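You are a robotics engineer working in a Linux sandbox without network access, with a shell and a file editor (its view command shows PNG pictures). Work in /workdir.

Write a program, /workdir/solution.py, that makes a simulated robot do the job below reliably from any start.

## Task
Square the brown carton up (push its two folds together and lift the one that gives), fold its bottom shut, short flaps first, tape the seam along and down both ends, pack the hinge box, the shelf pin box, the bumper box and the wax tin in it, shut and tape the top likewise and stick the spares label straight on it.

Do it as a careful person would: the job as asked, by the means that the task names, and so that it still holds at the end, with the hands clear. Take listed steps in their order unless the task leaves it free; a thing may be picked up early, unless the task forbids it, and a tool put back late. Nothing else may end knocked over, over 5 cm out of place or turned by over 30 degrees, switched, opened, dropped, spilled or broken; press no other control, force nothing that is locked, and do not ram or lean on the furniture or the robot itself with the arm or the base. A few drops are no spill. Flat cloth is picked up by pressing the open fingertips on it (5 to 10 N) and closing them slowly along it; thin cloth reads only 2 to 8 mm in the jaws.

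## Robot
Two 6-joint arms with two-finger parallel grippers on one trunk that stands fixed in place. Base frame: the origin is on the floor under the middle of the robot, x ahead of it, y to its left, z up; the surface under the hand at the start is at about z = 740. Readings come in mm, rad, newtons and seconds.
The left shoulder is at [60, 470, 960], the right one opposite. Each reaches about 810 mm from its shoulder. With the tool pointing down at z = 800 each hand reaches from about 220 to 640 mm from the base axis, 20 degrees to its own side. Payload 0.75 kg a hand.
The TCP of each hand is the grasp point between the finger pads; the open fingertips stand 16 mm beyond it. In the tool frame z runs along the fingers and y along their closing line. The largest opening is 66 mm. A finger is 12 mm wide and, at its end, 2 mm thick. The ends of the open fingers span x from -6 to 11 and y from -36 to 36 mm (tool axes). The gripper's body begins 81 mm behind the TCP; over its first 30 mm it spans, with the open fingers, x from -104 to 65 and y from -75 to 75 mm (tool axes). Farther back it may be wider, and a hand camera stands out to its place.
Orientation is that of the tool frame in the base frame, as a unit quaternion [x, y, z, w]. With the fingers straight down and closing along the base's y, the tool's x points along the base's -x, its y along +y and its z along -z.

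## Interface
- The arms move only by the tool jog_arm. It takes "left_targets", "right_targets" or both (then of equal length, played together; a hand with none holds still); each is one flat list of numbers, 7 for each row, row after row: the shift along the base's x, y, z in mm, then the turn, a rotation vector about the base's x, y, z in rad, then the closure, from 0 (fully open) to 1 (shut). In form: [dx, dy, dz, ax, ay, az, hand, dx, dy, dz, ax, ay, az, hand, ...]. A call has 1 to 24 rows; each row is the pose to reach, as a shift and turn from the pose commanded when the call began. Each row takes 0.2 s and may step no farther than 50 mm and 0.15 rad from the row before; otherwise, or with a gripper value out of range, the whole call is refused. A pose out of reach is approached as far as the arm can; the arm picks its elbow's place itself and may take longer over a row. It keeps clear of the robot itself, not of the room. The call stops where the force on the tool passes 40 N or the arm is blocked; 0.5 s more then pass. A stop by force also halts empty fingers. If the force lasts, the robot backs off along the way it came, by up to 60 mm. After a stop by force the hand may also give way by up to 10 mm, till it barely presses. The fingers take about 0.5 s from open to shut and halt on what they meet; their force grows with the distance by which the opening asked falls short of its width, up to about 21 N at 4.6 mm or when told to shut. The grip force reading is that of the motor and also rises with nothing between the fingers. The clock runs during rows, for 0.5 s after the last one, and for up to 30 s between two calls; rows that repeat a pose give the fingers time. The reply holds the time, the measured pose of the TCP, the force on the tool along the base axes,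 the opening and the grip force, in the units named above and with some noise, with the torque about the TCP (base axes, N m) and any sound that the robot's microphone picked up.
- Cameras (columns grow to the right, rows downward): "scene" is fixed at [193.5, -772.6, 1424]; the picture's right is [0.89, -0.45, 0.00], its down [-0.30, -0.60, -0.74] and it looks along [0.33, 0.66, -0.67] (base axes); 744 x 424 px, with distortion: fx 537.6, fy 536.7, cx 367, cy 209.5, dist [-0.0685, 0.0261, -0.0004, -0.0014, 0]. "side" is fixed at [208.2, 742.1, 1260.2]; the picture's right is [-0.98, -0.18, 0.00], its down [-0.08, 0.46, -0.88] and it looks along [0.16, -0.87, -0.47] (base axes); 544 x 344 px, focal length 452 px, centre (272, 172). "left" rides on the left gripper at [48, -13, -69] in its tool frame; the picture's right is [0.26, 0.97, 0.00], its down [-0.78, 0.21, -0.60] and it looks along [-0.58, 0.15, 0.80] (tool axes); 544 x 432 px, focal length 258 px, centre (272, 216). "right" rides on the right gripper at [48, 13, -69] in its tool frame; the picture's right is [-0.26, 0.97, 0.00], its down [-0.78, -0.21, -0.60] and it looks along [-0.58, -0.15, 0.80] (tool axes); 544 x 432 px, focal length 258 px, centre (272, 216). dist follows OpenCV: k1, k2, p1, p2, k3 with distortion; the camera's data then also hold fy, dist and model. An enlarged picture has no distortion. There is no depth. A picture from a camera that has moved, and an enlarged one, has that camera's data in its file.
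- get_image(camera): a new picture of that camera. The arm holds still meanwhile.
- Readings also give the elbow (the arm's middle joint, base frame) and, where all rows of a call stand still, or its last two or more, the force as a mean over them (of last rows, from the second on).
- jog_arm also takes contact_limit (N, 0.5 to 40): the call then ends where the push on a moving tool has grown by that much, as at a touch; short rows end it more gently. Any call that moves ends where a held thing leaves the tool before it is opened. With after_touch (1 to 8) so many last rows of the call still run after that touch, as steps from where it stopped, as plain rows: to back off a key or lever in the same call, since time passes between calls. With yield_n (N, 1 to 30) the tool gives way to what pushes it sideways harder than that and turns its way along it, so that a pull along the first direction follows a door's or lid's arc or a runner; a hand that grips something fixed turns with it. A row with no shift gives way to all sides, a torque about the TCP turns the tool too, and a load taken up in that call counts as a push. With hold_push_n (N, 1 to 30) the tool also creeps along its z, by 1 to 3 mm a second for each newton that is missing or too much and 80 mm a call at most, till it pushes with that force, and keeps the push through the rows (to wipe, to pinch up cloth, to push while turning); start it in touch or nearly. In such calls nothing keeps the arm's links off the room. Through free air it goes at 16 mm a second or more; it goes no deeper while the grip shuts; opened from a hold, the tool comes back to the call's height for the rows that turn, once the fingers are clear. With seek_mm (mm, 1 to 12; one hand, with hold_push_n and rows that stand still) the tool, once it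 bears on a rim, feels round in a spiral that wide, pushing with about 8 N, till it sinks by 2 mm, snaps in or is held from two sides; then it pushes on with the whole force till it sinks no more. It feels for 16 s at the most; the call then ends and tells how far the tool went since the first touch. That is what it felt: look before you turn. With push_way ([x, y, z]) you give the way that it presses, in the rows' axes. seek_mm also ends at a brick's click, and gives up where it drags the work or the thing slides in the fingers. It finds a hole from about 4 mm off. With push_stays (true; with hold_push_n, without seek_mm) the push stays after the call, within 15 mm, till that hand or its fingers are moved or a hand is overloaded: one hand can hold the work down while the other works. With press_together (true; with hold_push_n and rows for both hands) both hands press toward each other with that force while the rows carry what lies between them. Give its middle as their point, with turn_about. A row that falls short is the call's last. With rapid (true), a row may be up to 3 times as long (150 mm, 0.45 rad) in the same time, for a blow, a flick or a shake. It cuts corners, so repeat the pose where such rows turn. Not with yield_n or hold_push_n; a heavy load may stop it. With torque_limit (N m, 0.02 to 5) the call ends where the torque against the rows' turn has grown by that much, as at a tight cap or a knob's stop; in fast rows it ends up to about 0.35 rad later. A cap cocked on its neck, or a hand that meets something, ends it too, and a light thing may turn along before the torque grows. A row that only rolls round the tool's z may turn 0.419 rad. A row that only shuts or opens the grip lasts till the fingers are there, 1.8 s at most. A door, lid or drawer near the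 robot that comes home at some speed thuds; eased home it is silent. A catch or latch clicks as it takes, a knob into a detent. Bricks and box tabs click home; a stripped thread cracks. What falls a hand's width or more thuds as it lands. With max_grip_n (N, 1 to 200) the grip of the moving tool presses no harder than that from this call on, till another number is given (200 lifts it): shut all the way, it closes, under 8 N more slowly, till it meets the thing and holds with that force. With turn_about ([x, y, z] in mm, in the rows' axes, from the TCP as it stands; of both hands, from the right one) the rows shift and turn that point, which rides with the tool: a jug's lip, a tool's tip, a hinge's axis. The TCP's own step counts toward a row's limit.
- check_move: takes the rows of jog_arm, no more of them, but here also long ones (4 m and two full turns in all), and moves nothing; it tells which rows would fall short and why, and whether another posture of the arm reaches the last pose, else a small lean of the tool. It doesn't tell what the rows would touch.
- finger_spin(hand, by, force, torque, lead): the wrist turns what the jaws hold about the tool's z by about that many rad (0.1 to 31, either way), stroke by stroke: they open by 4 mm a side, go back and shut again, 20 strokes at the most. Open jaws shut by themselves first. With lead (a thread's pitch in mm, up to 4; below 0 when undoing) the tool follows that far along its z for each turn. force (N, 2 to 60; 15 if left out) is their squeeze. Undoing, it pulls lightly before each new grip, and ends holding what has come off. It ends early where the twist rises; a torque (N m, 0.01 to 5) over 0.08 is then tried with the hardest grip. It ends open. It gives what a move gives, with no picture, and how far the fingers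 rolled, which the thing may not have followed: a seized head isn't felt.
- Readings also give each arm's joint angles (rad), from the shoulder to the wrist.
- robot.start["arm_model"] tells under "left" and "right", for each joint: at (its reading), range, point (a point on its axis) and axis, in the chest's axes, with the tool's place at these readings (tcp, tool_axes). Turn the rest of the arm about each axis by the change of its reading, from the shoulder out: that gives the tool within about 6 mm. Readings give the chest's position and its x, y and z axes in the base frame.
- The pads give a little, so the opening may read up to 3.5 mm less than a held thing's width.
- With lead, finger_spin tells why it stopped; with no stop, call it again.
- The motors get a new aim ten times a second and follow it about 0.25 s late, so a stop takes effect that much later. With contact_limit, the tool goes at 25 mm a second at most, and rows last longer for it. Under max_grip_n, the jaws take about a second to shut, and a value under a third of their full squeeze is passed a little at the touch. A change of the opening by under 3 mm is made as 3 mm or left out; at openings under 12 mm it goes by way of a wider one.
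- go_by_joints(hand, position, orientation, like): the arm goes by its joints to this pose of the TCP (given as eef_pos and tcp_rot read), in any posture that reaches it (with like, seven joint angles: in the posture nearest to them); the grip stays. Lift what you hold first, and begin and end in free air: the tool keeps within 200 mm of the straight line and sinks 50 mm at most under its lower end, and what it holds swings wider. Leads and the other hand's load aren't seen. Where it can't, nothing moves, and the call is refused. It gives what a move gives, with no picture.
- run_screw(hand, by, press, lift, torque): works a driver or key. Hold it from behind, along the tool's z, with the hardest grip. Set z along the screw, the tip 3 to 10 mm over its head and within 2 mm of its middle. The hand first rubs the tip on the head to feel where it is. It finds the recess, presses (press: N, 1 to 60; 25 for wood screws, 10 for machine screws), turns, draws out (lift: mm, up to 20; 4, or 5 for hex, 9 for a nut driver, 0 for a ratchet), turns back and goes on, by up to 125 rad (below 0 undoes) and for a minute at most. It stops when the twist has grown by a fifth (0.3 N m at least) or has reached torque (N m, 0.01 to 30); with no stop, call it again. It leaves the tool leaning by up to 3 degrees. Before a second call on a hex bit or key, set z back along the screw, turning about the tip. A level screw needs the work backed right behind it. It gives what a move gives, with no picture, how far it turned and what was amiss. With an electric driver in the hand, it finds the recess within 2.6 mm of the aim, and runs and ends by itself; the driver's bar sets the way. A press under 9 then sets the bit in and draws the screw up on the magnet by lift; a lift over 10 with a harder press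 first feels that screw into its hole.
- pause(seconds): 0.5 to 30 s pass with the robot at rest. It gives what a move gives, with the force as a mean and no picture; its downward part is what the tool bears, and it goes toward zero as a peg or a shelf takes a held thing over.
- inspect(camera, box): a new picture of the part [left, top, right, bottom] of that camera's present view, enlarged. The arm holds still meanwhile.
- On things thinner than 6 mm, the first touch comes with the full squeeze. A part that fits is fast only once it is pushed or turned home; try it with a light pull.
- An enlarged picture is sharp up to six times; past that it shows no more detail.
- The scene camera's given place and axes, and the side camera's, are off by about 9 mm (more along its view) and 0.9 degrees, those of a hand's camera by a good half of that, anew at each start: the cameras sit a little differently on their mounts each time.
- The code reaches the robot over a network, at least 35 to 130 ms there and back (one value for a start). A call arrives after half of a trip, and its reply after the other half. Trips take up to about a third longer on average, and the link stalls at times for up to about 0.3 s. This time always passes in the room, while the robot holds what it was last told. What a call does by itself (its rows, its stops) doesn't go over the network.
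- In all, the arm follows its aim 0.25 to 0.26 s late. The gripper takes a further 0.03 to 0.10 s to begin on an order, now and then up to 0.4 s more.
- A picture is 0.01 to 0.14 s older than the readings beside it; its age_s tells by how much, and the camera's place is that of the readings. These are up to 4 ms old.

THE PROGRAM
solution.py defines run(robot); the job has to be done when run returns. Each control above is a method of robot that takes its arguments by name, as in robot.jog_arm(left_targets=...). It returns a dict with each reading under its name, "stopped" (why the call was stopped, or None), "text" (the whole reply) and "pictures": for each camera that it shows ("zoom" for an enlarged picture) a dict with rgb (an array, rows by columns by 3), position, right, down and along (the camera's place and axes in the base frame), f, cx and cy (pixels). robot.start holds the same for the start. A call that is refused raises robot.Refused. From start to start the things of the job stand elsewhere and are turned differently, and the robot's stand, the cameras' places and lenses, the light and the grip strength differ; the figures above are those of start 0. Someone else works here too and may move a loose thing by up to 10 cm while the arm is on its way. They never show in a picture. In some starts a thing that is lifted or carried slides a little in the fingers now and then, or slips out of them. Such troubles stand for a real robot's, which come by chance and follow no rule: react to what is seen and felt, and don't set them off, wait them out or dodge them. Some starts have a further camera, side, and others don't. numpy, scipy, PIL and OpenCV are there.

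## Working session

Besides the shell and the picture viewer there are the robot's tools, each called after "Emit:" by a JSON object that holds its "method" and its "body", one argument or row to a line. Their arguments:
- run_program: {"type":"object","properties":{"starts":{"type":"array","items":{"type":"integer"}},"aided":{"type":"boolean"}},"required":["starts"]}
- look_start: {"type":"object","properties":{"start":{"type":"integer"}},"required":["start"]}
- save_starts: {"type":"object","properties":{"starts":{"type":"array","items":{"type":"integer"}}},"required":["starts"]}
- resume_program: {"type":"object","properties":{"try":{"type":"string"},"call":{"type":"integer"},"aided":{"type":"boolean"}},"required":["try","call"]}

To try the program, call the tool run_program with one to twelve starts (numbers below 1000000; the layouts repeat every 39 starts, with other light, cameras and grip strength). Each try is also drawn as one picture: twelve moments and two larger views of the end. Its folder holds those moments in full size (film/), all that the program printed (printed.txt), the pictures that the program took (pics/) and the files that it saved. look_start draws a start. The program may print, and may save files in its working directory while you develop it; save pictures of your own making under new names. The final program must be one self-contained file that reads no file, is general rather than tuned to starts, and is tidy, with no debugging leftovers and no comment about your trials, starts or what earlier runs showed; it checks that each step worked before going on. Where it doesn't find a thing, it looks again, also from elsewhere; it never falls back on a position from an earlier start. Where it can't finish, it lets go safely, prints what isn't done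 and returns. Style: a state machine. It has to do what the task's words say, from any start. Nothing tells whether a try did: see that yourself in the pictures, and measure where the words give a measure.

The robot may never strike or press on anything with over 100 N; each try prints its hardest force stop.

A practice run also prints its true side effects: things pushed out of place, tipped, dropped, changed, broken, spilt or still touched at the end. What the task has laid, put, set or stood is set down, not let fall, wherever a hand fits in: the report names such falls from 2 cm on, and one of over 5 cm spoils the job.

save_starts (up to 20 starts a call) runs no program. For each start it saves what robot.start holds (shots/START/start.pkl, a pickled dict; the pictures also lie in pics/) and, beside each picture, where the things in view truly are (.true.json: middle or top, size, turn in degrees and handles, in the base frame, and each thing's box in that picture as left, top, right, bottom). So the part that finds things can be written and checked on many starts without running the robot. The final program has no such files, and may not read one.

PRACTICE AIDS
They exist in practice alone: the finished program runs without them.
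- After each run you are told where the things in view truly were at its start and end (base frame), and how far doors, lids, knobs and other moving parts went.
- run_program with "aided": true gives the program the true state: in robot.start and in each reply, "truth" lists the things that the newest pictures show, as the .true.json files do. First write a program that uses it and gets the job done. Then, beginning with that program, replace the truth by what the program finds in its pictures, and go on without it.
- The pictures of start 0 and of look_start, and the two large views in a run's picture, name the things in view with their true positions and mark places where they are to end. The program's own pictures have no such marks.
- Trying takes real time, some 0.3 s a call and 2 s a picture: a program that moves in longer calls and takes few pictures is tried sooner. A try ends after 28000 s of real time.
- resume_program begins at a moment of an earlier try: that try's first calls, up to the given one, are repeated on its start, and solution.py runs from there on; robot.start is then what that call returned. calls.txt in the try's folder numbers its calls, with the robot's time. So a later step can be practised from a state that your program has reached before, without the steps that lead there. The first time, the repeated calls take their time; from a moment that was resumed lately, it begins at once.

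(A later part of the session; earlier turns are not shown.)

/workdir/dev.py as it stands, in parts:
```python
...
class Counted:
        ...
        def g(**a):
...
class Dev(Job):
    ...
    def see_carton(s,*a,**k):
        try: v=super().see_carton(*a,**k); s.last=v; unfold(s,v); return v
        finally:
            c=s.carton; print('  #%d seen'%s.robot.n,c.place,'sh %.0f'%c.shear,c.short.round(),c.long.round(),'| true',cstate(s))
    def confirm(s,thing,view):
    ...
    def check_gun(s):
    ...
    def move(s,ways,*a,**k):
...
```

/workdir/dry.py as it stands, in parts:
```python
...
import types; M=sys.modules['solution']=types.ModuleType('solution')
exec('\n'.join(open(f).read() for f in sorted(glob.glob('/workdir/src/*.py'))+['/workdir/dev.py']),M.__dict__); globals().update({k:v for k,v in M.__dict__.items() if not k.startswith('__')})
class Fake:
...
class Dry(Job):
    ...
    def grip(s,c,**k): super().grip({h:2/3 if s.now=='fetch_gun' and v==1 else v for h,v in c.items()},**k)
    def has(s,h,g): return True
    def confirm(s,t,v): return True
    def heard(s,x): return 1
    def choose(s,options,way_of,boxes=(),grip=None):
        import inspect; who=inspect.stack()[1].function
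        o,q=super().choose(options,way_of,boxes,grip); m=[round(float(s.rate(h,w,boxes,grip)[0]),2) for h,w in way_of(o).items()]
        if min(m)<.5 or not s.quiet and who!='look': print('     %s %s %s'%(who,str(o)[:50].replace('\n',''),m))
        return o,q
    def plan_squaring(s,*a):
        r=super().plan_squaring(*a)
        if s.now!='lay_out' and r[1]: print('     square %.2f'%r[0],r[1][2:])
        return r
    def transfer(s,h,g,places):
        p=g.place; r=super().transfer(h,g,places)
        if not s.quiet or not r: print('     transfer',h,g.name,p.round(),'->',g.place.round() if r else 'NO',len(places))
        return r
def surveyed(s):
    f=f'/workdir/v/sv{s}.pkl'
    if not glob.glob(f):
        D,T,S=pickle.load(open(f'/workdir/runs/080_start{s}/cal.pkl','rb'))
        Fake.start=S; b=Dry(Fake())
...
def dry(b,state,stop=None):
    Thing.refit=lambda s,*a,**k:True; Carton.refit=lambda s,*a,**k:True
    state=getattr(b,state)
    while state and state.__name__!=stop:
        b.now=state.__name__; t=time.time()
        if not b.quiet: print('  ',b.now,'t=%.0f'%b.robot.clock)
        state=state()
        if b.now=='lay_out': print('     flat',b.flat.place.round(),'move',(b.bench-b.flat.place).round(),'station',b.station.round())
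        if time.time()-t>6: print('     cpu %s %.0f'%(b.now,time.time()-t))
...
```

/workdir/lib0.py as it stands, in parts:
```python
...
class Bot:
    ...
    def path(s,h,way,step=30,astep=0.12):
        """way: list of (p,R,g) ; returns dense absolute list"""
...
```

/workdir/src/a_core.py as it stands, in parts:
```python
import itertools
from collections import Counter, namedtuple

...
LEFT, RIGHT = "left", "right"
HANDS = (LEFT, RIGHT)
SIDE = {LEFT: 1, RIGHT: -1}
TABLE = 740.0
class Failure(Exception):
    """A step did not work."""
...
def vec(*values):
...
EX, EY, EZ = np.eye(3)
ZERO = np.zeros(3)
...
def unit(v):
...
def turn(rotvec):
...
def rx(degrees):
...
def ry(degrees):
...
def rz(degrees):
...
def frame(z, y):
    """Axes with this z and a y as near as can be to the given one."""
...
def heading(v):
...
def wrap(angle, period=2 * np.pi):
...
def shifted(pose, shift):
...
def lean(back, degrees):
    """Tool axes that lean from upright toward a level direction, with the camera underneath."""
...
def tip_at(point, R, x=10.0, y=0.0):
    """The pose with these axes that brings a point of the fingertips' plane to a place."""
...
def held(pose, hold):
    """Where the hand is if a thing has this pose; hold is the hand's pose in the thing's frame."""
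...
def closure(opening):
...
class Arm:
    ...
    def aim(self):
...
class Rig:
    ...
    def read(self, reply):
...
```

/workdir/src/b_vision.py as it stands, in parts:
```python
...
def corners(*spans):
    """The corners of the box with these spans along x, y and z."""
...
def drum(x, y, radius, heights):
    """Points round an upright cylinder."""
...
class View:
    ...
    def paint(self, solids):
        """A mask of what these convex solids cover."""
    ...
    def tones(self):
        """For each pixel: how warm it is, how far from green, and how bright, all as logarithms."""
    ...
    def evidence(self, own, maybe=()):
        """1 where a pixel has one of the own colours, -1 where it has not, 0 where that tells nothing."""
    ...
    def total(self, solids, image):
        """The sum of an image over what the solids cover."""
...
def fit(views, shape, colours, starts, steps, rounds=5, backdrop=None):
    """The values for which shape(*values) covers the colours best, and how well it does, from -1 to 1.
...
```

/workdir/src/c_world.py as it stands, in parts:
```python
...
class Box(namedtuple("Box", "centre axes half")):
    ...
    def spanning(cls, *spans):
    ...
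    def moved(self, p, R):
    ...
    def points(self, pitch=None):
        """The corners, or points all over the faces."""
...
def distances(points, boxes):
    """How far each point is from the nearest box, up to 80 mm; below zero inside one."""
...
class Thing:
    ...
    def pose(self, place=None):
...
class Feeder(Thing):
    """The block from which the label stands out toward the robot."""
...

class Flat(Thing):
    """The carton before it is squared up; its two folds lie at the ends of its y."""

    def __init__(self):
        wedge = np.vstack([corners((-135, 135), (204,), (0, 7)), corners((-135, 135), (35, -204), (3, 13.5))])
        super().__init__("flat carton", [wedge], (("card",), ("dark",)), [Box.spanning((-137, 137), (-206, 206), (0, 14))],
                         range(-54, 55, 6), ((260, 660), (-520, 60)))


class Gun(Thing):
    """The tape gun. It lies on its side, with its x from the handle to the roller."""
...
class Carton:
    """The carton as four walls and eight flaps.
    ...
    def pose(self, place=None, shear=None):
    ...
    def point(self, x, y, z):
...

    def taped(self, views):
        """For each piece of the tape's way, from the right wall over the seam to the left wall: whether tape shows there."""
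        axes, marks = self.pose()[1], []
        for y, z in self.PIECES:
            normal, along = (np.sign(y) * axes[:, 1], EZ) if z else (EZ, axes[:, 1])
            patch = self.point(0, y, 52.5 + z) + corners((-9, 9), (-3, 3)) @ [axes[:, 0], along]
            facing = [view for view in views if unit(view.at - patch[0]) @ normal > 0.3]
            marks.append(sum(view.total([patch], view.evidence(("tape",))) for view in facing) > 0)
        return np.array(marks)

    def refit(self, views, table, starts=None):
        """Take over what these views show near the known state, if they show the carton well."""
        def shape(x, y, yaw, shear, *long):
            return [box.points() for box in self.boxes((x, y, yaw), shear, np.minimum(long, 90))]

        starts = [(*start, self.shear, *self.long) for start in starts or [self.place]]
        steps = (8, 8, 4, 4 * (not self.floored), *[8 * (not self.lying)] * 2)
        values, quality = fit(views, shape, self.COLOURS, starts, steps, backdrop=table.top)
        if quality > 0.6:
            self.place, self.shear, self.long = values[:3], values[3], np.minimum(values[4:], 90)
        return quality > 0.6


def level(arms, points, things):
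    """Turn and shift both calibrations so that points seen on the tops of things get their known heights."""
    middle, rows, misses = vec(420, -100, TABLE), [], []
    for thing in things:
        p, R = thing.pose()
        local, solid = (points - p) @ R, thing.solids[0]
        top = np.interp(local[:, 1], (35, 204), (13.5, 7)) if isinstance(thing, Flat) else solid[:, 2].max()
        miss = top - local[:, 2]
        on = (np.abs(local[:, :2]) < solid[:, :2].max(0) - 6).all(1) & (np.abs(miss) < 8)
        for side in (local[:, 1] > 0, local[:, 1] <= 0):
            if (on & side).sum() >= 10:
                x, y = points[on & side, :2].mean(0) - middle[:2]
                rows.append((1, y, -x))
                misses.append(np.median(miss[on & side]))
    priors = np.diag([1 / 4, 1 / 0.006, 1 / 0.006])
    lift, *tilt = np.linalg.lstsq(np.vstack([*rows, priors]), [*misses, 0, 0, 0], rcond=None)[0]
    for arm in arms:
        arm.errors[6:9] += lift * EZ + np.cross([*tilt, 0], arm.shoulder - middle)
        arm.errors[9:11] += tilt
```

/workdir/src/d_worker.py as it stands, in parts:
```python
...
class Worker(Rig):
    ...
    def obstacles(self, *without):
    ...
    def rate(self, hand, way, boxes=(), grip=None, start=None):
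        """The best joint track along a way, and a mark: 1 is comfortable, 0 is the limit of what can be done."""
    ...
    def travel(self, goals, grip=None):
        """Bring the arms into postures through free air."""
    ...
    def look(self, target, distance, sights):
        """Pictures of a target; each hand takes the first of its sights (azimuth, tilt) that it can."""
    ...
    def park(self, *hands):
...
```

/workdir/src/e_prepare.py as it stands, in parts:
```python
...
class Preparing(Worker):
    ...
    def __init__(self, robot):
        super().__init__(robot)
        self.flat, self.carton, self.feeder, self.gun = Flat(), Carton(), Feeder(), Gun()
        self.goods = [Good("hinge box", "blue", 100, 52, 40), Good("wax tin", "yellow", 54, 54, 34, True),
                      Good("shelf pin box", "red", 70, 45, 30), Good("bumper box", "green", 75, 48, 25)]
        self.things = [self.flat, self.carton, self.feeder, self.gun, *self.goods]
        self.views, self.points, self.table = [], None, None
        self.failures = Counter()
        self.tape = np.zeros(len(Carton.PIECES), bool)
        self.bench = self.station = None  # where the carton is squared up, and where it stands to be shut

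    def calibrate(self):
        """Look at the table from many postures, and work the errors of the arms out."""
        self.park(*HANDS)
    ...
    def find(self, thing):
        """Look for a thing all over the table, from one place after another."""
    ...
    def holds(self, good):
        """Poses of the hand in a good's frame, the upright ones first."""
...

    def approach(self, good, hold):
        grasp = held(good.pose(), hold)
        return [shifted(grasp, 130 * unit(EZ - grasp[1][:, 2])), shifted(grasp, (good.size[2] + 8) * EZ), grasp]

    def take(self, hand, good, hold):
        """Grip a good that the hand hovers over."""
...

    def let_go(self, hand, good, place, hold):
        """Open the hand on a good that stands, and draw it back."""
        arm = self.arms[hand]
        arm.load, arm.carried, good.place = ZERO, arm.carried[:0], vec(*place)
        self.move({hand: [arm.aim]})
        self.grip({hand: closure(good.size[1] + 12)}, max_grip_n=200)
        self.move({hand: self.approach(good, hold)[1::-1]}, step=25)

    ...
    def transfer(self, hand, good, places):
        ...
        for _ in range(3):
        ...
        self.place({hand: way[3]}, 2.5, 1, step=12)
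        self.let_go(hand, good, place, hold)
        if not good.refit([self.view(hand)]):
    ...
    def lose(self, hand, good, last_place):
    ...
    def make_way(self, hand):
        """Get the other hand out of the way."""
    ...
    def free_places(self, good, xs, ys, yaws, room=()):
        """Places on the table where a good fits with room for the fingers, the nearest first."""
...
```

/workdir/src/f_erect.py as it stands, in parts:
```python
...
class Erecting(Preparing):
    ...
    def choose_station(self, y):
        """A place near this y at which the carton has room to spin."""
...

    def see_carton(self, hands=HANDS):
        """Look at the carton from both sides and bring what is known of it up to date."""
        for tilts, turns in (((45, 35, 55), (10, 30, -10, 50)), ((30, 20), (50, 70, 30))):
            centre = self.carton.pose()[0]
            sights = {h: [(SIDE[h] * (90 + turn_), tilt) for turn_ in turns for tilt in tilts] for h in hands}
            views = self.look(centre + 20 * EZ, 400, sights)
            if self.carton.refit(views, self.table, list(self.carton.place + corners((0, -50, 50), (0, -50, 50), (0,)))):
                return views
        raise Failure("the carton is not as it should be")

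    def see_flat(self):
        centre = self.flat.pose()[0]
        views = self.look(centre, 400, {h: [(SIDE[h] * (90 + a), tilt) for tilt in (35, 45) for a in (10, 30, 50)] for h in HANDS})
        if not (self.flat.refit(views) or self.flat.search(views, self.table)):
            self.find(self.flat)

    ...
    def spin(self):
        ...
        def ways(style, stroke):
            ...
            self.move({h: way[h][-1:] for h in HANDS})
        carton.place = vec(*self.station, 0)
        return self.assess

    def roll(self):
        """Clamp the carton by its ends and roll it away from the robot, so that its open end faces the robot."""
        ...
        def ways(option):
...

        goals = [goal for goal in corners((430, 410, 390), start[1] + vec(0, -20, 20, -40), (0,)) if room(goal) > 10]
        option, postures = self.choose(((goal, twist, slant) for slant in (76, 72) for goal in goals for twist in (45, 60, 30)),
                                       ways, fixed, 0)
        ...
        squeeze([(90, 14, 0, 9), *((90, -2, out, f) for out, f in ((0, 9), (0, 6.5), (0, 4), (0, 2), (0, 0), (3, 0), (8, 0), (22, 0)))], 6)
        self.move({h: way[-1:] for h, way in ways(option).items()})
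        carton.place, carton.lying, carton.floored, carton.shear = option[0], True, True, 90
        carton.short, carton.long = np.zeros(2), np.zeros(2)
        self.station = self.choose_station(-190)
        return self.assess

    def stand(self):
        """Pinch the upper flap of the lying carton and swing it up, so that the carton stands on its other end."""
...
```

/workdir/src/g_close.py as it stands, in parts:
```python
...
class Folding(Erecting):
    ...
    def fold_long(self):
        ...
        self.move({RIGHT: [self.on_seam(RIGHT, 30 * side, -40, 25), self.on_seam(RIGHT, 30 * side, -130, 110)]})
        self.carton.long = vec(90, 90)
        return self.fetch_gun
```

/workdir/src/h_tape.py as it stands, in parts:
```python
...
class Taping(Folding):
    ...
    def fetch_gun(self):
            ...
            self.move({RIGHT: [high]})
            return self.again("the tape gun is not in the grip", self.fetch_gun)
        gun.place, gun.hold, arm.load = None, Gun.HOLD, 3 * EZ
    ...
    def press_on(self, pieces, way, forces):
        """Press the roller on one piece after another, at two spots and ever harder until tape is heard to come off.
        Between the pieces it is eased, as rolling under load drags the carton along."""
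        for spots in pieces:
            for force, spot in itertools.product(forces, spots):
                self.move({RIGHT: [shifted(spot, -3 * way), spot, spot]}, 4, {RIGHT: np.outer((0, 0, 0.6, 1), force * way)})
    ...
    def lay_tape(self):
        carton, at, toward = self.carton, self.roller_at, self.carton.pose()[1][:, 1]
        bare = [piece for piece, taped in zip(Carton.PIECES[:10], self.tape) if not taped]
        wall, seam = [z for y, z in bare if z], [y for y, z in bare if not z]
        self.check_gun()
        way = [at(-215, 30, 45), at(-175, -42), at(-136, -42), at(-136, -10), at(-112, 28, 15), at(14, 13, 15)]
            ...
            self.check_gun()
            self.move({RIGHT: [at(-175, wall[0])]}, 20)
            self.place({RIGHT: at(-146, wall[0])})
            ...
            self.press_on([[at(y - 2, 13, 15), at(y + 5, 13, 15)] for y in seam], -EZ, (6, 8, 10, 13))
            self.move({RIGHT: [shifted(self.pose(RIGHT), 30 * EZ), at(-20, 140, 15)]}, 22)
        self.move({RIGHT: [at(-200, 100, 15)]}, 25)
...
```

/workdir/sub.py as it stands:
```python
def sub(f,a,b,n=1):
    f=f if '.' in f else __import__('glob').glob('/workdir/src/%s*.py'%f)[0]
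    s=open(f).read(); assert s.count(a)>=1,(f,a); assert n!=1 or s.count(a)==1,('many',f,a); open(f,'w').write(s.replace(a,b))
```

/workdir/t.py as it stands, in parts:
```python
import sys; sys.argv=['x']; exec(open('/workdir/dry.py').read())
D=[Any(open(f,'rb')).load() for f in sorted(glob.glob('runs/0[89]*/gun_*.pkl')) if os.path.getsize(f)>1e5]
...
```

View /workdir/v/a.png

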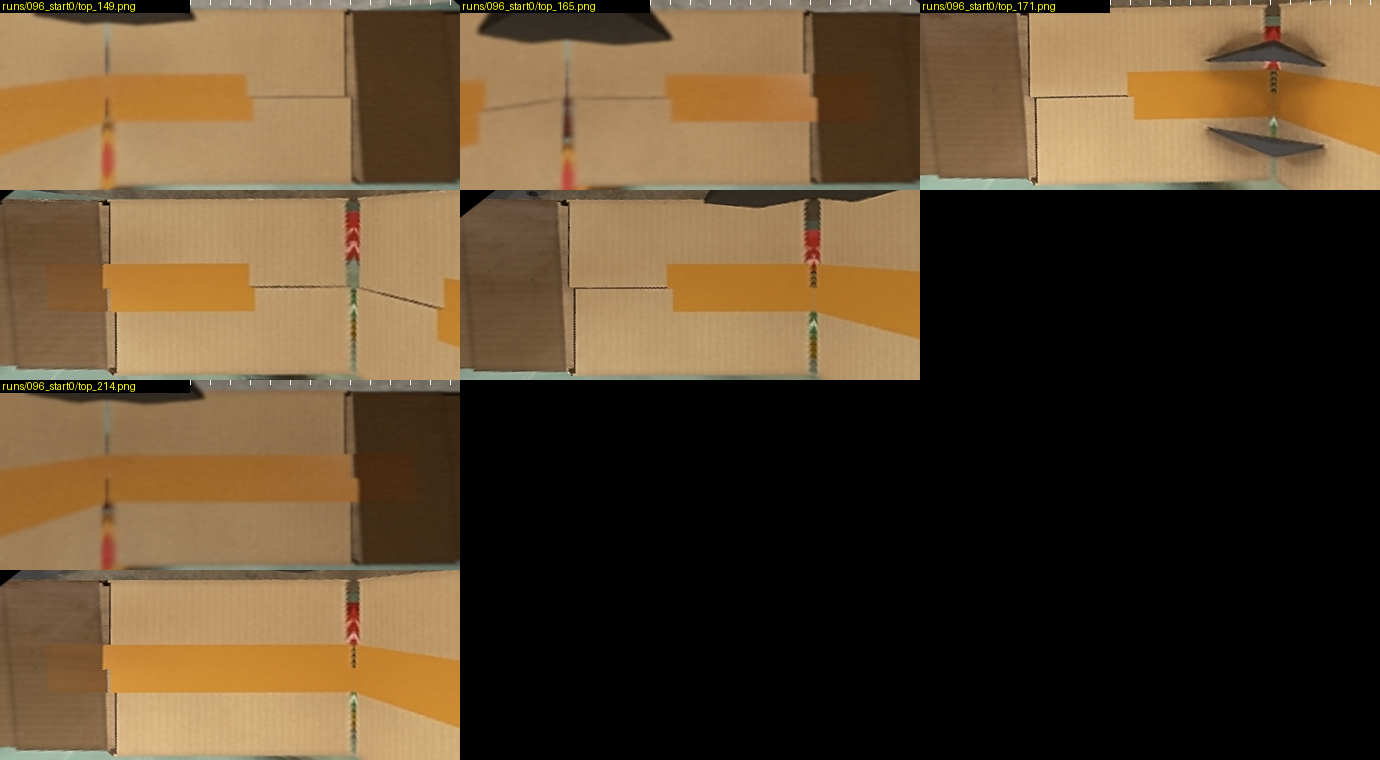

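```bash
cd /workdir && python3 - <<'E'
import sys; sys.path.insert(0,'.')
from sub import sub
def cut(f,a,e,new):
    s=open(f).read(); i=s.index(a); j=s.index(e,i) if e else len(s); open(f,'w').write(s[:i]+new+s[j:])
cut('src/c_world.py',"    def taped(self, views):","def level(",'''    def taped(self, views):
        """For each piece of the tape's way, from the right wall over the seam to the left wall:
        whether it looks warmer than the card on both sides of it."""
        axes, marks = self.pose()[1], np.zeros(len(self.PIECES), bool)
        for view in views:
            warmth, shown = view.tones()[..., 0], (~view.hidden).astype(np.float32)
            for i, (y, z) in enumerate(self.PIECES):
                normal, along = (np.sign(y) * axes[:, 1], EZ) if z else (EZ, axes[:, 1])
                patch = self.point(0, y, 52.5 + z) + corners((-12, 12), (-3, 3)) @ [axes[:, 0], along]
                patches = [[patch + x * axes[:, 0]] for x in (0, -45, 45)]
                areas = [view.total(solids, shown) for solids in patches]
                if unit(view.at - patch[0]) @ normal > 0.3 and min(areas) > 8:
                    middle, *sides = (view.total(solids, warmth * shown) / area for solids, area in zip(patches, areas))
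                    marks[i] |= middle - np.mean(sides) > 0.11 and middle - max(sides) > 0.05
        return marks

    def refit(self, views, table, starts):
        """Take over the state near the known one that these views show best.

        Returns how well it accounts for all the card that they show, up to 1."""
        def shape(x, y, yaw, shear, *long):
            return [box.points() for box in self.boxes((x, y, yaw), shear, np.minimum(long, 90))]

        starts = [(*start, self.shear, *self.long) for start in starts]
        steps = (8, 8, 4, 4 * (not self.floored), *[8 * (not self.lying)] * 2)
        values = fit(views, shape, self.COLOURS, starts, steps, backdrop=table.top)[0]
        self.place, self.shear, self.long = values[:3], values[3], np.minimum(values[4:], 90)
        around = [drum(*self.place[:2], 230, (TABLE, TABLE + 200))]
        images = [view.evidence(*self.COLOURS) * view.paint([table.top]) for view in views]
        return (sum(view.total(shape(*values), image) for view, image in zip(views, images))
                / max(sum(view.total(around, np.maximum(image, 0)) for view, image in zip(views, images)), 2000))


''')
sub('c_','''class Flat(Thing):''','''class Label(Thing):
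    """The label. Its x points away from the end by which it is taken."""

    HEIGHT = 75.0  # on the feeder

    def __init__(self):
        super().__init__("label", [corners((-57, 57), (-38, 38), (self.HEIGHT,))], (("white",), ("dark",)), [],
                         range(-45, 46, 15), ((400, 760), (-160, 320)))
        self.hold = None  # the pose of the holding hand in its frame
        self.stuck = False


class Flat(Thing):''')
sub('a_',"import itertools\n","import copy\nimport itertools\n")
sub('e_',"self.flat, self.carton, self.feeder, self.gun = Flat(), Carton(), Feeder(), Gun()","self.flat, self.carton, self.feeder, self.label, self.gun = Flat(), Carton(), Feeder(), Label(), Gun()")
sub('e_',"""        self.tape = np.zeros(len(Carton.PIECES), bool)
""","""        self.tape = np.zeros(len(Carton.PIECES), bool)
        self.silent = np.zeros(len(Carton.PIECES))  # how often the roller pressed a piece and no tape came off
        self.former = None  # the carton as it was before it was turned
        self.packed = []
""")
cut('src/f_erect.py',"    def see_carton(self","    def see_flat(self",'''    def see_carton(self, hands=HANDS):
        """Look at the carton from both sides and bring what is known of it up to date."""
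        guesses = [self.carton, *filter(None, [self.former])]
        for tilts, turns in (((45, 35, 55), (10, 30, -10, 50)), ((30, 20), (50, 70, 30))):
            sights = {h: [(SIDE[h] * (90 + turn_), tilt) for turn_ in turns for tilt in tilts] for h in hands}
            views = self.look(self.carton.pose()[0] + 20 * EZ, 400, sights)
            fits = [copy.copy(guess) for guess in guesses]
            marks = [guess.refit(views, self.table, list(guess.place + corners((0, -50, 50), (0, -50, 50), (0,)))) for guess in fits]
            if max(marks) > 0.6:
                vars(self.carton).update(vars(fits[np.argmax(marks)]))
                self.former, self.marks = None, marks
                return views
        raise Failure("the carton is not as it should be")

''')
cut('src/f_erect.py',"    def stand(self):",None,'''    def plan_standing(self, carton, station):
        """The mark of the best way to pinch a lying carton's upper flap and swing it up, that way, and the posture to begin in."""
        start, yaw, shear = carton.pose()[0], carton.place[2], np.radians(carton.shear)
        rise, boxes = 52.5 if carton.floored else 136, self.obstacles(self.carton)
        best = -np.inf, None, None
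        for skew, y, flip in itertools.product((25, 40, 10, 55), (0, -25), (1, -1)):
            def at(angle, lift=0, depth=115):
                k, t = angle / 90, np.radians(angle)
                centre = vec(*(start[:2] + k * (station - start[:2])), TABLE + 89 * np.cos(t) + rise * np.sin(t) + lift)
                hold = vec(86.5 * np.sin(shear), y - 86.5 * np.cos(shear), depth), frame(rx(skew) @ -EZ, flip * EX)
                return held((centre, rz(yaw * (1 - k)) @ ry(angle - 90)), hold)

            way = [at(0, depth=170), at(0), *(at(a, 22) for a in range(10, 81, 10)), at(90, 14), at(90), at(90, depth=175)]
            mark, Q = self.rate(RIGHT, way, boxes, 0.3)
            if mark > best[0]:
                best = mark, way, Q[0]
            if mark > 0.85:
                break
        return best

    def stand(self):
        """Pinch the upper flap of the lying carton and swing it up, so that the carton stands on its other end."""
        carton, arm = self.carton, self.arms[RIGHT]
        mark, way, posture = self.plan_standing(carton, self.station)
        if mark < -0.1:
            raise Failure("the hand cannot get at the carton's upper flap")
        before, grasp, *swing, down, off = way
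        self.park(LEFT)
        self.travel({RIGHT: posture}, 0.3)
        self.place({RIGHT: before})
        self.place({RIGHT: grasp}, step=20)
        self.grip({RIGHT: 1})
        self.former, arm.load = copy.copy(carton), 1.2 * EZ
        carton.lying, carton.place = False, vec(*self.station, 0)
        self.move({RIGHT: [*swing, down]}, 15)
        arm.load = ZERO
        self.grip({RIGHT: 0.5})
        self.move({RIGHT: [off]})
        return self.assess
''')
sub('f_',"""        goals = [goal for goal in corners((430, 410, 390), start[1] + vec(0, -20, 20, -40), (0,)) if room(goal) > 10]
""","""        def ease(goal):
            rolled.place = goal
            return min(self.plan_standing(rolled, station)[0], 0.8)

        rolled, station = Carton(), self.choose_station(-190)
        rolled.floored = True
        goals = [goal for goal in corners((460, 435, 410), start[1] + vec(0, -25, 25), (0,)) if room(goal) > 10]
        goals = sorted(goals, key=ease, reverse=True)[:3]
""")
sub('f_',"""        self.move({h: way[-1:] for h, way in ways(option).items()})
        carton.place, carton.lying, carton.floored, carton.shear = option[0], True, True, 90
        carton.short, carton.long = np.zeros(2), np.zeros(2)
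        self.station = self.choose_station(-190)
""","""        self.former, self.station, rolled.place = copy.copy(carton), station, option[0]
        vars(carton).update(vars(rolled))
        self.move({h: way[-1:] for h, way in ways(option).items()})
""")
sub('f_',"""        carton.place = vec(*self.station, 0)
        return self.assess

    def roll""","""        carton.place, self.silent = vec(*self.station, 0), self.silent[::-1]
        return self.assess

    def roll""")
sub('g_',"        self.carton.long = vec(90, 90)\n","        self.carton.long, self.tape[:], self.silent[:] = vec(90, 90), False, 0\n")
sub('h_','''            return self.again("the tape gun is not in the grip", self.fetch_gun)''','''            raise Failure("the tape gun is not in the grip")''')
sub('h_',"        for spots in pieces:\n","        for i, spots in pieces.items():\n")
sub('h_',"            else:\n                return\n","            else:\n                self.silent[i] += 1\n")
sub('h_',"""        bare = [piece for piece, taped in zip(Carton.PIECES[:10], self.tape) if not taped]
        wall, seam = [z for y, z in bare if z], [y for y, z in bare if not z]
""","""        bare = {i: piece for i, piece in enumerate(Carton.PIECES[:10]) if not self.tape[i]}
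        wall, seam = {i: z for i, (_, z) in bare.items() if z}, {i: y for i, (y, z) in bare.items() if not z}
""")
cut('src/h_tape.py',"            self.move({RIGHT: [at(-175, wall[0])]}, 20)","            self.move({RIGHT: [shifted(self.pose(RIGHT), 30 * EZ)",'''            self.move({RIGHT: [at(-175, min(wall.values()))]}, 20)
            self.place({RIGHT: at(-146, min(wall.values()))})
            self.press_on({i: [at(-136, z), at(-136, z + 5)] for i, z in wall.items()}, toward, (4.5, 6, 7.5))
            carton.place[:2] += toward[:2] * np.clip((self.pose(RIGHT)[0] - self.arms[RIGHT].aim[0]) @ toward - 1, 0, 20)
            self.move({RIGHT: [at(-152, max(wall.values()) + 5), at(-150, 0), at(-140, 30, 45)]}, 15)
        if seam:
            self.move({RIGHT: [at(min(seam.values()), 30, 15)]}, 15)
            self.check_gun()
            self.place({RIGHT: at(min(seam.values()) - 2, 21, 15)}, step=5)
            self.press_on({i: [at(y - 2, 13, 15), at(y + 5, 13, 15)] for i, y in seam.items()}, -EZ, (6, 8, 10, 13))
''')
E
cat > src/i_pack.py <<'E'


# --------------------------------------------------------------------- packing

class Packing(Taping):
    """The states that pack the goods. They are stacked under the seam, clear of the short flaps as these are bent in."""

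    STACK = ((15, 0), (47, 40), (-21, 40), (-19, 70))  # for each good: its x in the carton, and its height over the floor

    def unpacked(self):
        return [good for good in self.goods if good not in self.packed]

    def slot(self, good, twist):
        """A good's pose in the stack."""
        x, z = self.STACK[self.goods.index(good)]
        return held(self.carton.pose(), (vec(x, 0, z - 48.8), rz(twist)))

    def descent(self, good, hold, twist):
        """The hand's way from over the mouth down to a good's slot."""
        p, R = self.slot(good, twist)
        return [held((vec(*p[:2], TABLE + 200), R), hold), held((p, R), hold)]

    def ascent(self, good, hold, place=None):
        """The hand's way up with a good, at last leaning toward its shoulder."""
        p, R = held(good.pose(place), hold)
        tilt = turn(0.35 * np.cross(EZ, unit((self.arms[RIGHT].shoulder - p) * (1, 1, 0))))
        return [(p, R), (p + 95 * EZ, R), (p + 210 * EZ, tilt @ R)]

    def entries(self, good):
        """The holds and twists with which the right hand finds room in the carton, and their marks."""
        found, boxes = [], self.obstacles(good)
        for hold in self.holds(good):
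            twist = heading(hold[1][:, 1] * (1, -1, 1)) + 90
            if abs(hold[1][2, 1]) < 0.05:
                found += [(self.rate(RIGHT, self.descent(good, hold, t), boxes, closure(good.size[1] + 10))[0], hold, t)
                          for t in (twist, twist + 180)]
        best = max(mark for mark, *_ in found)
        return [entry for entry in found if entry[0] > max(0, min(0.6, best - 0.2))]

    def plan_packing(self, good, entries, place):
        """The mark of the best way to pack a good from a place, its hold and twist, and the posture to begin in."""
        best, boxes = (-np.inf, None, None, None), self.obstacles(good)
        for _, hold, twist in entries:
            way = [*self.approach(good, hold, place), *self.ascent(good, hold, place), self.descent(good, hold, twist)[0]]
            mark, Q = self.rate(RIGHT, way, boxes, closure(good.size[1] + 18))
            if mark > best[0]:
                best = mark, hold, twist, Q[0]
            if mark > 0.8:
                break
        return best

    def relay(self):
        """With the left hand, bring the next good to where the right one can take it."""
        good = self.unpacked()[0]
        entries, wall = self.entries(good), self.carton.point(0, 124, 0)[1]
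        places = self.free_places(good, np.arange(240, 440, 25), wall + vec(85, 100, 115),
                                  [good.place[2]] if good.is_round else range(0, 360, 30))
        rated = []
        for place in sorted(places, key=lambda place: np.linalg.norm(place[:2] - (280, wall)) + abs(wrap(place[2], 180)) / 2):
            rated.append((self.plan_packing(good, entries, place)[0], place))
            if sum(mark > 0.7 for mark, _ in rated) >= 8:
                break
        places = [place for mark, place in sorted(rated, key=lambda item: -min(item[0], 0.7)) if mark > 0.2]
        if self.transfer(LEFT, good, places[:20]):
            return self.pack
        for other in sorted(self.unpacked()[1:], key=lambda other: np.linalg.norm((other.place - good.place)[:2])):
            room = [Box.spanning((0, 700), (-500, wall + 190), (TABLE, TABLE + 100)),
                    Box.spanning((-110, 110), (-110, 110), (0, 100)).moved(*good.pose())]
            places = self.free_places(other, np.arange(220, 500, 20), np.arange(110, 440, 20), [other.place[2]], room)
            if distances(other.boxes()[0].points(15), room).min() < 0 and self.transfer(LEFT, other, places[:40]):
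                return self.relay
        raise Failure(f"the {good.name} cannot be brought within reach")

    def pack(self):
        """Set the next good on the stack."""
        good = self.unpacked()[0]
        mark, hold, twist, posture = self.plan_packing(good, self.entries(good), good.place)
        if mark < 0.05:
            return self.relay
        self.make_way(RIGHT)
        self.travel({RIGHT: posture}, 0)
        if not self.confirm(good, self.view(RIGHT)):
            return self.pack
        before, way = good.place, self.ascent(good, hold)
        self.take(RIGHT, good, hold)
        self.move({RIGHT: [*way[1:], self.descent(good, hold, twist)[0]]}, 25)
        if not self.has(RIGHT, good):
            self.lose(RIGHT, good, before)
        over, down = self.descent(good, hold, twist)
        self.place({RIGHT: over}, 3)
        self.place({RIGHT: shifted(down, 8 * EZ)}, step=20)
        self.move({RIGHT: [shifted(down, -EZ)]}, 4, free=False)
        p, R = self.slot(good, twist)
        good.foot = p[2]
        self.let_go(RIGHT, good, (*p[:2], heading(R[:, 0])), [shifted(down, 45 * EZ), over])
        if not good.refit([self.view(RIGHT)]):
            raise Failure(f"the {good.name} does not show in the carton")
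        self.packed.append(good)
        if not self.unpacked():
            self.things = [thing for thing in self.things if thing not in self.goods]
        return self.assess
E
cat > src/j_label.py <<'E'


# ------------------------------------------------------------------- labelling

class Labelling(Packing):
    """The states that stick the label on the near long flap, with its long side along the seam."""

    def label_laid(self, angle=0, up=0):
        """The label's pose on the carton, tipped up on its far end."""
        end = held(self.carton.pose(), (vec(-43, -50, 52.5 + up), rz(-90)))
        return held(end, (ry(angle) @ vec(-57, 0, 0), ry(angle)))

    def laying(self, hold):
        """The left hand's way down with the label, which droops, so that its far end touches first."""
        tip, axes = hold[0] + hold[1] @ vec(2, 0, 16), self.label_laid()[1] @ hold[1]
        return [tip_at(held(self.label_laid(angle, up), (tip, axes))[0], axes, 2)
                for angle, up in ((36, 60), (36, 18), (36, 3), (25, 3), (12, 3), (0, 3))]

    def fetch_label(self):
        """Pinch the label by the end that stands out, and peel it off the feeder."""
        label, feeder = self.label, self.feeder
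        self.make_way(LEFT)
        views = self.look(feeder.pose()[0] + 75 * EZ, 230, {LEFT: itertools.product((150, 120, 180), (30, 40, 50))})
        if not feeder.refit(views):
            self.find(feeder)
            return self.fetch_label
        if not label.refit(views, [feeder.place + rz(feeder.place[2]) @ vec(-26, 0, 0)]):
            raise Failure("the label is not on its feeder")

        def hold(option):
            skew, flip, slant = option
            return tip_at(vec(-44, 0, -1), lean(rz(skew) @ -EX, slant) @ rz(90 * flip), 2)

        def way(option):
            p, R = held(shifted(label.pose(), Label.HEIGHT * EZ), hold(option))
            back = label.pose()[1] @ -EX
            return {LEFT: [(p + out * back + up * EZ, R) for out, up in ((45, 70), (38, 6), (0, 0), (13, 25), (33, 70), (60, 130))]
                    + self.laying(hold(option))[:2]}

        options = [(skew, flip, slant) for skew in (0, -15, -30, -45) for slant in (72, 66) for flip in (1, -1)]
        option, postures = self.choose(options, way, self.obstacles(feeder), 0.55)
        _, before, grasp, *away, high, _ = way(option)[LEFT]
        self.travel(postures, 0.55)
        self.place({LEFT: before})
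        self.place({LEFT: grasp}, 1.5, step=15)
        self.grip({LEFT: 1})
        label.hold = hold(option)
        self.move({LEFT: away[:1]}, 6)
        self.move({LEFT: away[1:]}, 12)
        self.move({LEFT: [high]}, 25)
        return self.stick_label

    def stick_label(self):
        """Lay the label down from its far end, let go of it, and dab it on."""
        label, axes = self.label, self.carton.pose()[1]

        def dab(y, up=0):
            return tip_at(self.label_laid()[0] + axes @ vec(0, y, up), lean(-axes[:, 1], 30))

        def press(y):
            self.move({RIGHT: [dab(y, 9), dab(y), dab(y)]}, 7, {RIGHT: np.outer((0, 0, -2, -6), EZ)})

        self.place({LEFT: self.laying(label.hold)[1]})
        way = [dab(-130, 110), dab(-42, 9), dab(45)]
        self.travel(self.choose([0], lambda _: {RIGHT: way}, self.obstacles(self.carton))[1], 0.3)
        self.move({LEFT: self.laying(label.hold)[2:]}, 6, free=False)
        self.place({RIGHT: dab(-42, 15)})
        press(-42)
        press(-15)
        p, R = self.arms[LEFT].aim
        self.arms[LEFT].grip = 0.85
        self.move({LEFT: [(p + 3 * EZ, R), (p + 4 * EZ, R), (p + 30 * axes[:, 1] + 6 * EZ, R)]}, 5, free=False)
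        label.hold, label.stuck = None, True
        self.move({LEFT: [(p + 120 * axes[:, 1] + 80 * EZ, R)]})
        for y in (10, 30, 48):
            self.move({RIGHT: [shifted(self.arms[RIGHT].aim, 9 * EZ)]}, 9, free=False)
            press(y)
        self.move({RIGHT: [dab(48, 30), dab(-100, 110)]})
        return self.assess
E
cat > src/z_job.py <<'E'


# --------------------------------------------------------------------- the job

class Job(Labelling):
    """The state machine. A state does one step and returns the next state; most return to `assess`."""

    def assess(self):
        """Look at the carton and go on with the step that it needs."""
        carton = self.carton
        if self.flat.place is not None:
            return self.clear
        views = self.see_carton()
        if carton.lying:
            return self.stand if carton.floored or carton.shear > 79 else self.square
        if carton.floored and self.unpacked():
            return self.flare if carton.long.max() > -30 else self.pack
        if carton.long.min() < 80:
            return self.fold_short if carton.short.min() < 85 else self.fold_long
        if self.label.stuck:
            return self.finish
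        self.tape = carton.taped(views) | (self.silent >= 2)
        if not self.tape[:9].all():
            return self.hold_seam
        if not self.tape.all():
            return self.spin
        return self.fetch_label if carton.floored else self.roll

    def finish(self):
        self.park(*HANDS)
E
python3 - <<'E'
import sys; sys.path.insert(0,'/workdir')
from sub import sub
sub('e_','''    def approach(self, good, hold):
        grasp = held(good.pose(), hold)''','''    def approach(self, good, hold, place=None):
        grasp = held(good.pose(place), hold)''')
sub('e_','''    def let_go(self, hand, good, place, hold):
        """Open the hand on a good that stands, and draw it back."""''','''    def let_go(self, hand, good, place, way):
        """Open the hand on a good that stands, and draw it back along a way."""''')
sub('e_','''        self.move({hand: [arm.aim]})
        self.grip({hand: closure(good.size[1] + 12)}, max_grip_n=200)
        self.move({hand: self.approach(good, hold)[1::-1]}, step=25)''','''        self.move({hand: [arm.aim]}, free=False)
        self.grip({hand: closure(good.size[1] + 10)}, max_grip_n=200)
        self.move({hand: way}, step=25)''')
sub('e_',"self.let_go(hand, good, place, hold)","self.let_go(hand, good, place, self.approach(good, hold, place)[1::-1])")
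s=open('/workdir/dev.py').read()
s=s.replace("c.short.round(),c.long.round(),'| true'","c.short.round(),c.long.round(),np.round(getattr(s,'marks',0),2).tolist(),'| true'")
open('/workdir/dev.py','w').write(s)
s=open('/workdir/dry.py').read()
s=s.replace("    def heard(s,x): return 1\n","""    def heard(s,x): return 1
    def see_carton(s,*a):
        s.former=None; return super().see_carton(*a)
    def lay_tape(s):
        r=super().lay_tape(); s.laid[:10]=True; return r
    def spin(s):
        r=super().spin(); s.laid=s.laid[::-1]; return r
    def fold_long(s):
        s.laid=np.zeros(18,bool); Carton.taped=lambda c,v:s.laid.copy(); return super().fold_long()
    def plan_standing(s,*a):
        r=super().plan_standing(*a)
        if s.now=='stand' and (r[0]<.5 or not s.quiet): print('     stand %.2f'%r[0],s.carton.place.round(),s.station)
        return r
    def plan_packing(s,g,e,p):
        r=super().plan_packing(g,e,p)
        if s.now=='pack' and r[0]>.05 and (r[0]<.5 or not s.quiet or max(x[0] for x in e)<.5): print('     pack %s %.2f'%(g.name,r[0]),np.round([x[0] for x in e][:5],2).tolist(),'pitch %.0f'%np.degrees(np.arccos(-r[1][1][2,2])))
        return r
""")
s=s.replace("Thing.refit=lambda s,*a,**k:True;","Thing.refit=lambda s,v,st=None:(st and setattr(s,'place',st[0])) or True;")
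open('/workdir/dry.py','w').write(s)
E
time python3 dry.py 0 2>&1 | cut -c1-150 | tail -120
```

```text
===== 0
   lay_out t=0
     flat [ 463. -180.    0.] move [0. 0. 0.] station [ 383. -150.]
   clear t=0
     transfer left wax tin [470.  94.   0.] -> [490. 290.   0.] 40
   clear t=21
     transfer left hinge box [369.  91. 111.] -> [400. 155. 330.] 40
   clear t=44
   drag t=44
   crack t=55
     square 0.67 (-25, 30, 1, (0, 25))
   assess t=76
   square t=87
     square 0.65 (8, 30, 1, (0, 25))
   assess t=123
   stand t=134
     stand 0.92 [ 471. -138.    0.] [ 383. -150.]
   assess t=154
   fold_short t=163
     fold_short 50 [0.97, 0.98]
   assess t=185
   fold_long t=192
     fold_long ('right', 55, 28) [0.97, 0.95]
   fetch_gun t=205
     fetch_gun 0 [0.94]
   lay_tape t=228
     lay_tape 0 [0.93]
   return_gun t=279
     return_gun 0 [0.96]
   assess t=303
   spin t=317
     spin (-4, 50) [0.97]
     spin (8, 50) [0.98]
   assess t=339
   hold_seam t=347
     hold_seam 0 [0.97]
   fetch_gun t=351
     fetch_gun 0 [0.94]
   lay_tape t=373
     lay_tape 0 [0.93]
   return_gun t=419
     return_gun 0 [0.96]
   assess t=444
   roll t=457
     roll (array([ 460., -150.,    0.]), 45, 76) [0.95, 0.92]
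   assess t=480
   stand t=489
     stand 0.91 [ 460. -150.    0.] [ 383. -190.]
   assess t=516
   flare t=525
     flare ('right', 45, 10) [0.81, 0.81]
   assess t=544
   pack t=553
Traceback (most recent call last):
  File "/workdir/dry.py", line 84, in <module>
    try: dry(b,state,args[1] if len(args)>1 else None)
         ~~~^^^^^^^^^^^^^^^^^^^^^^^^^^^^^^^^^^^^^^^^^^
  File "/workdir/dry.py", line 77, in dry
    state=state()
  File "<string>", line 1908, in pack
  File "/workdir/dry.py", line 40, in plan_packing
    r=super().plan_packing(g,e,p)
  File "<string>", line 1878, in plan_packing
TypeError: 'NoneType' object is not subscriptable
real	0m5.672s
user	0m4.777s
sys	0m0.186s
```

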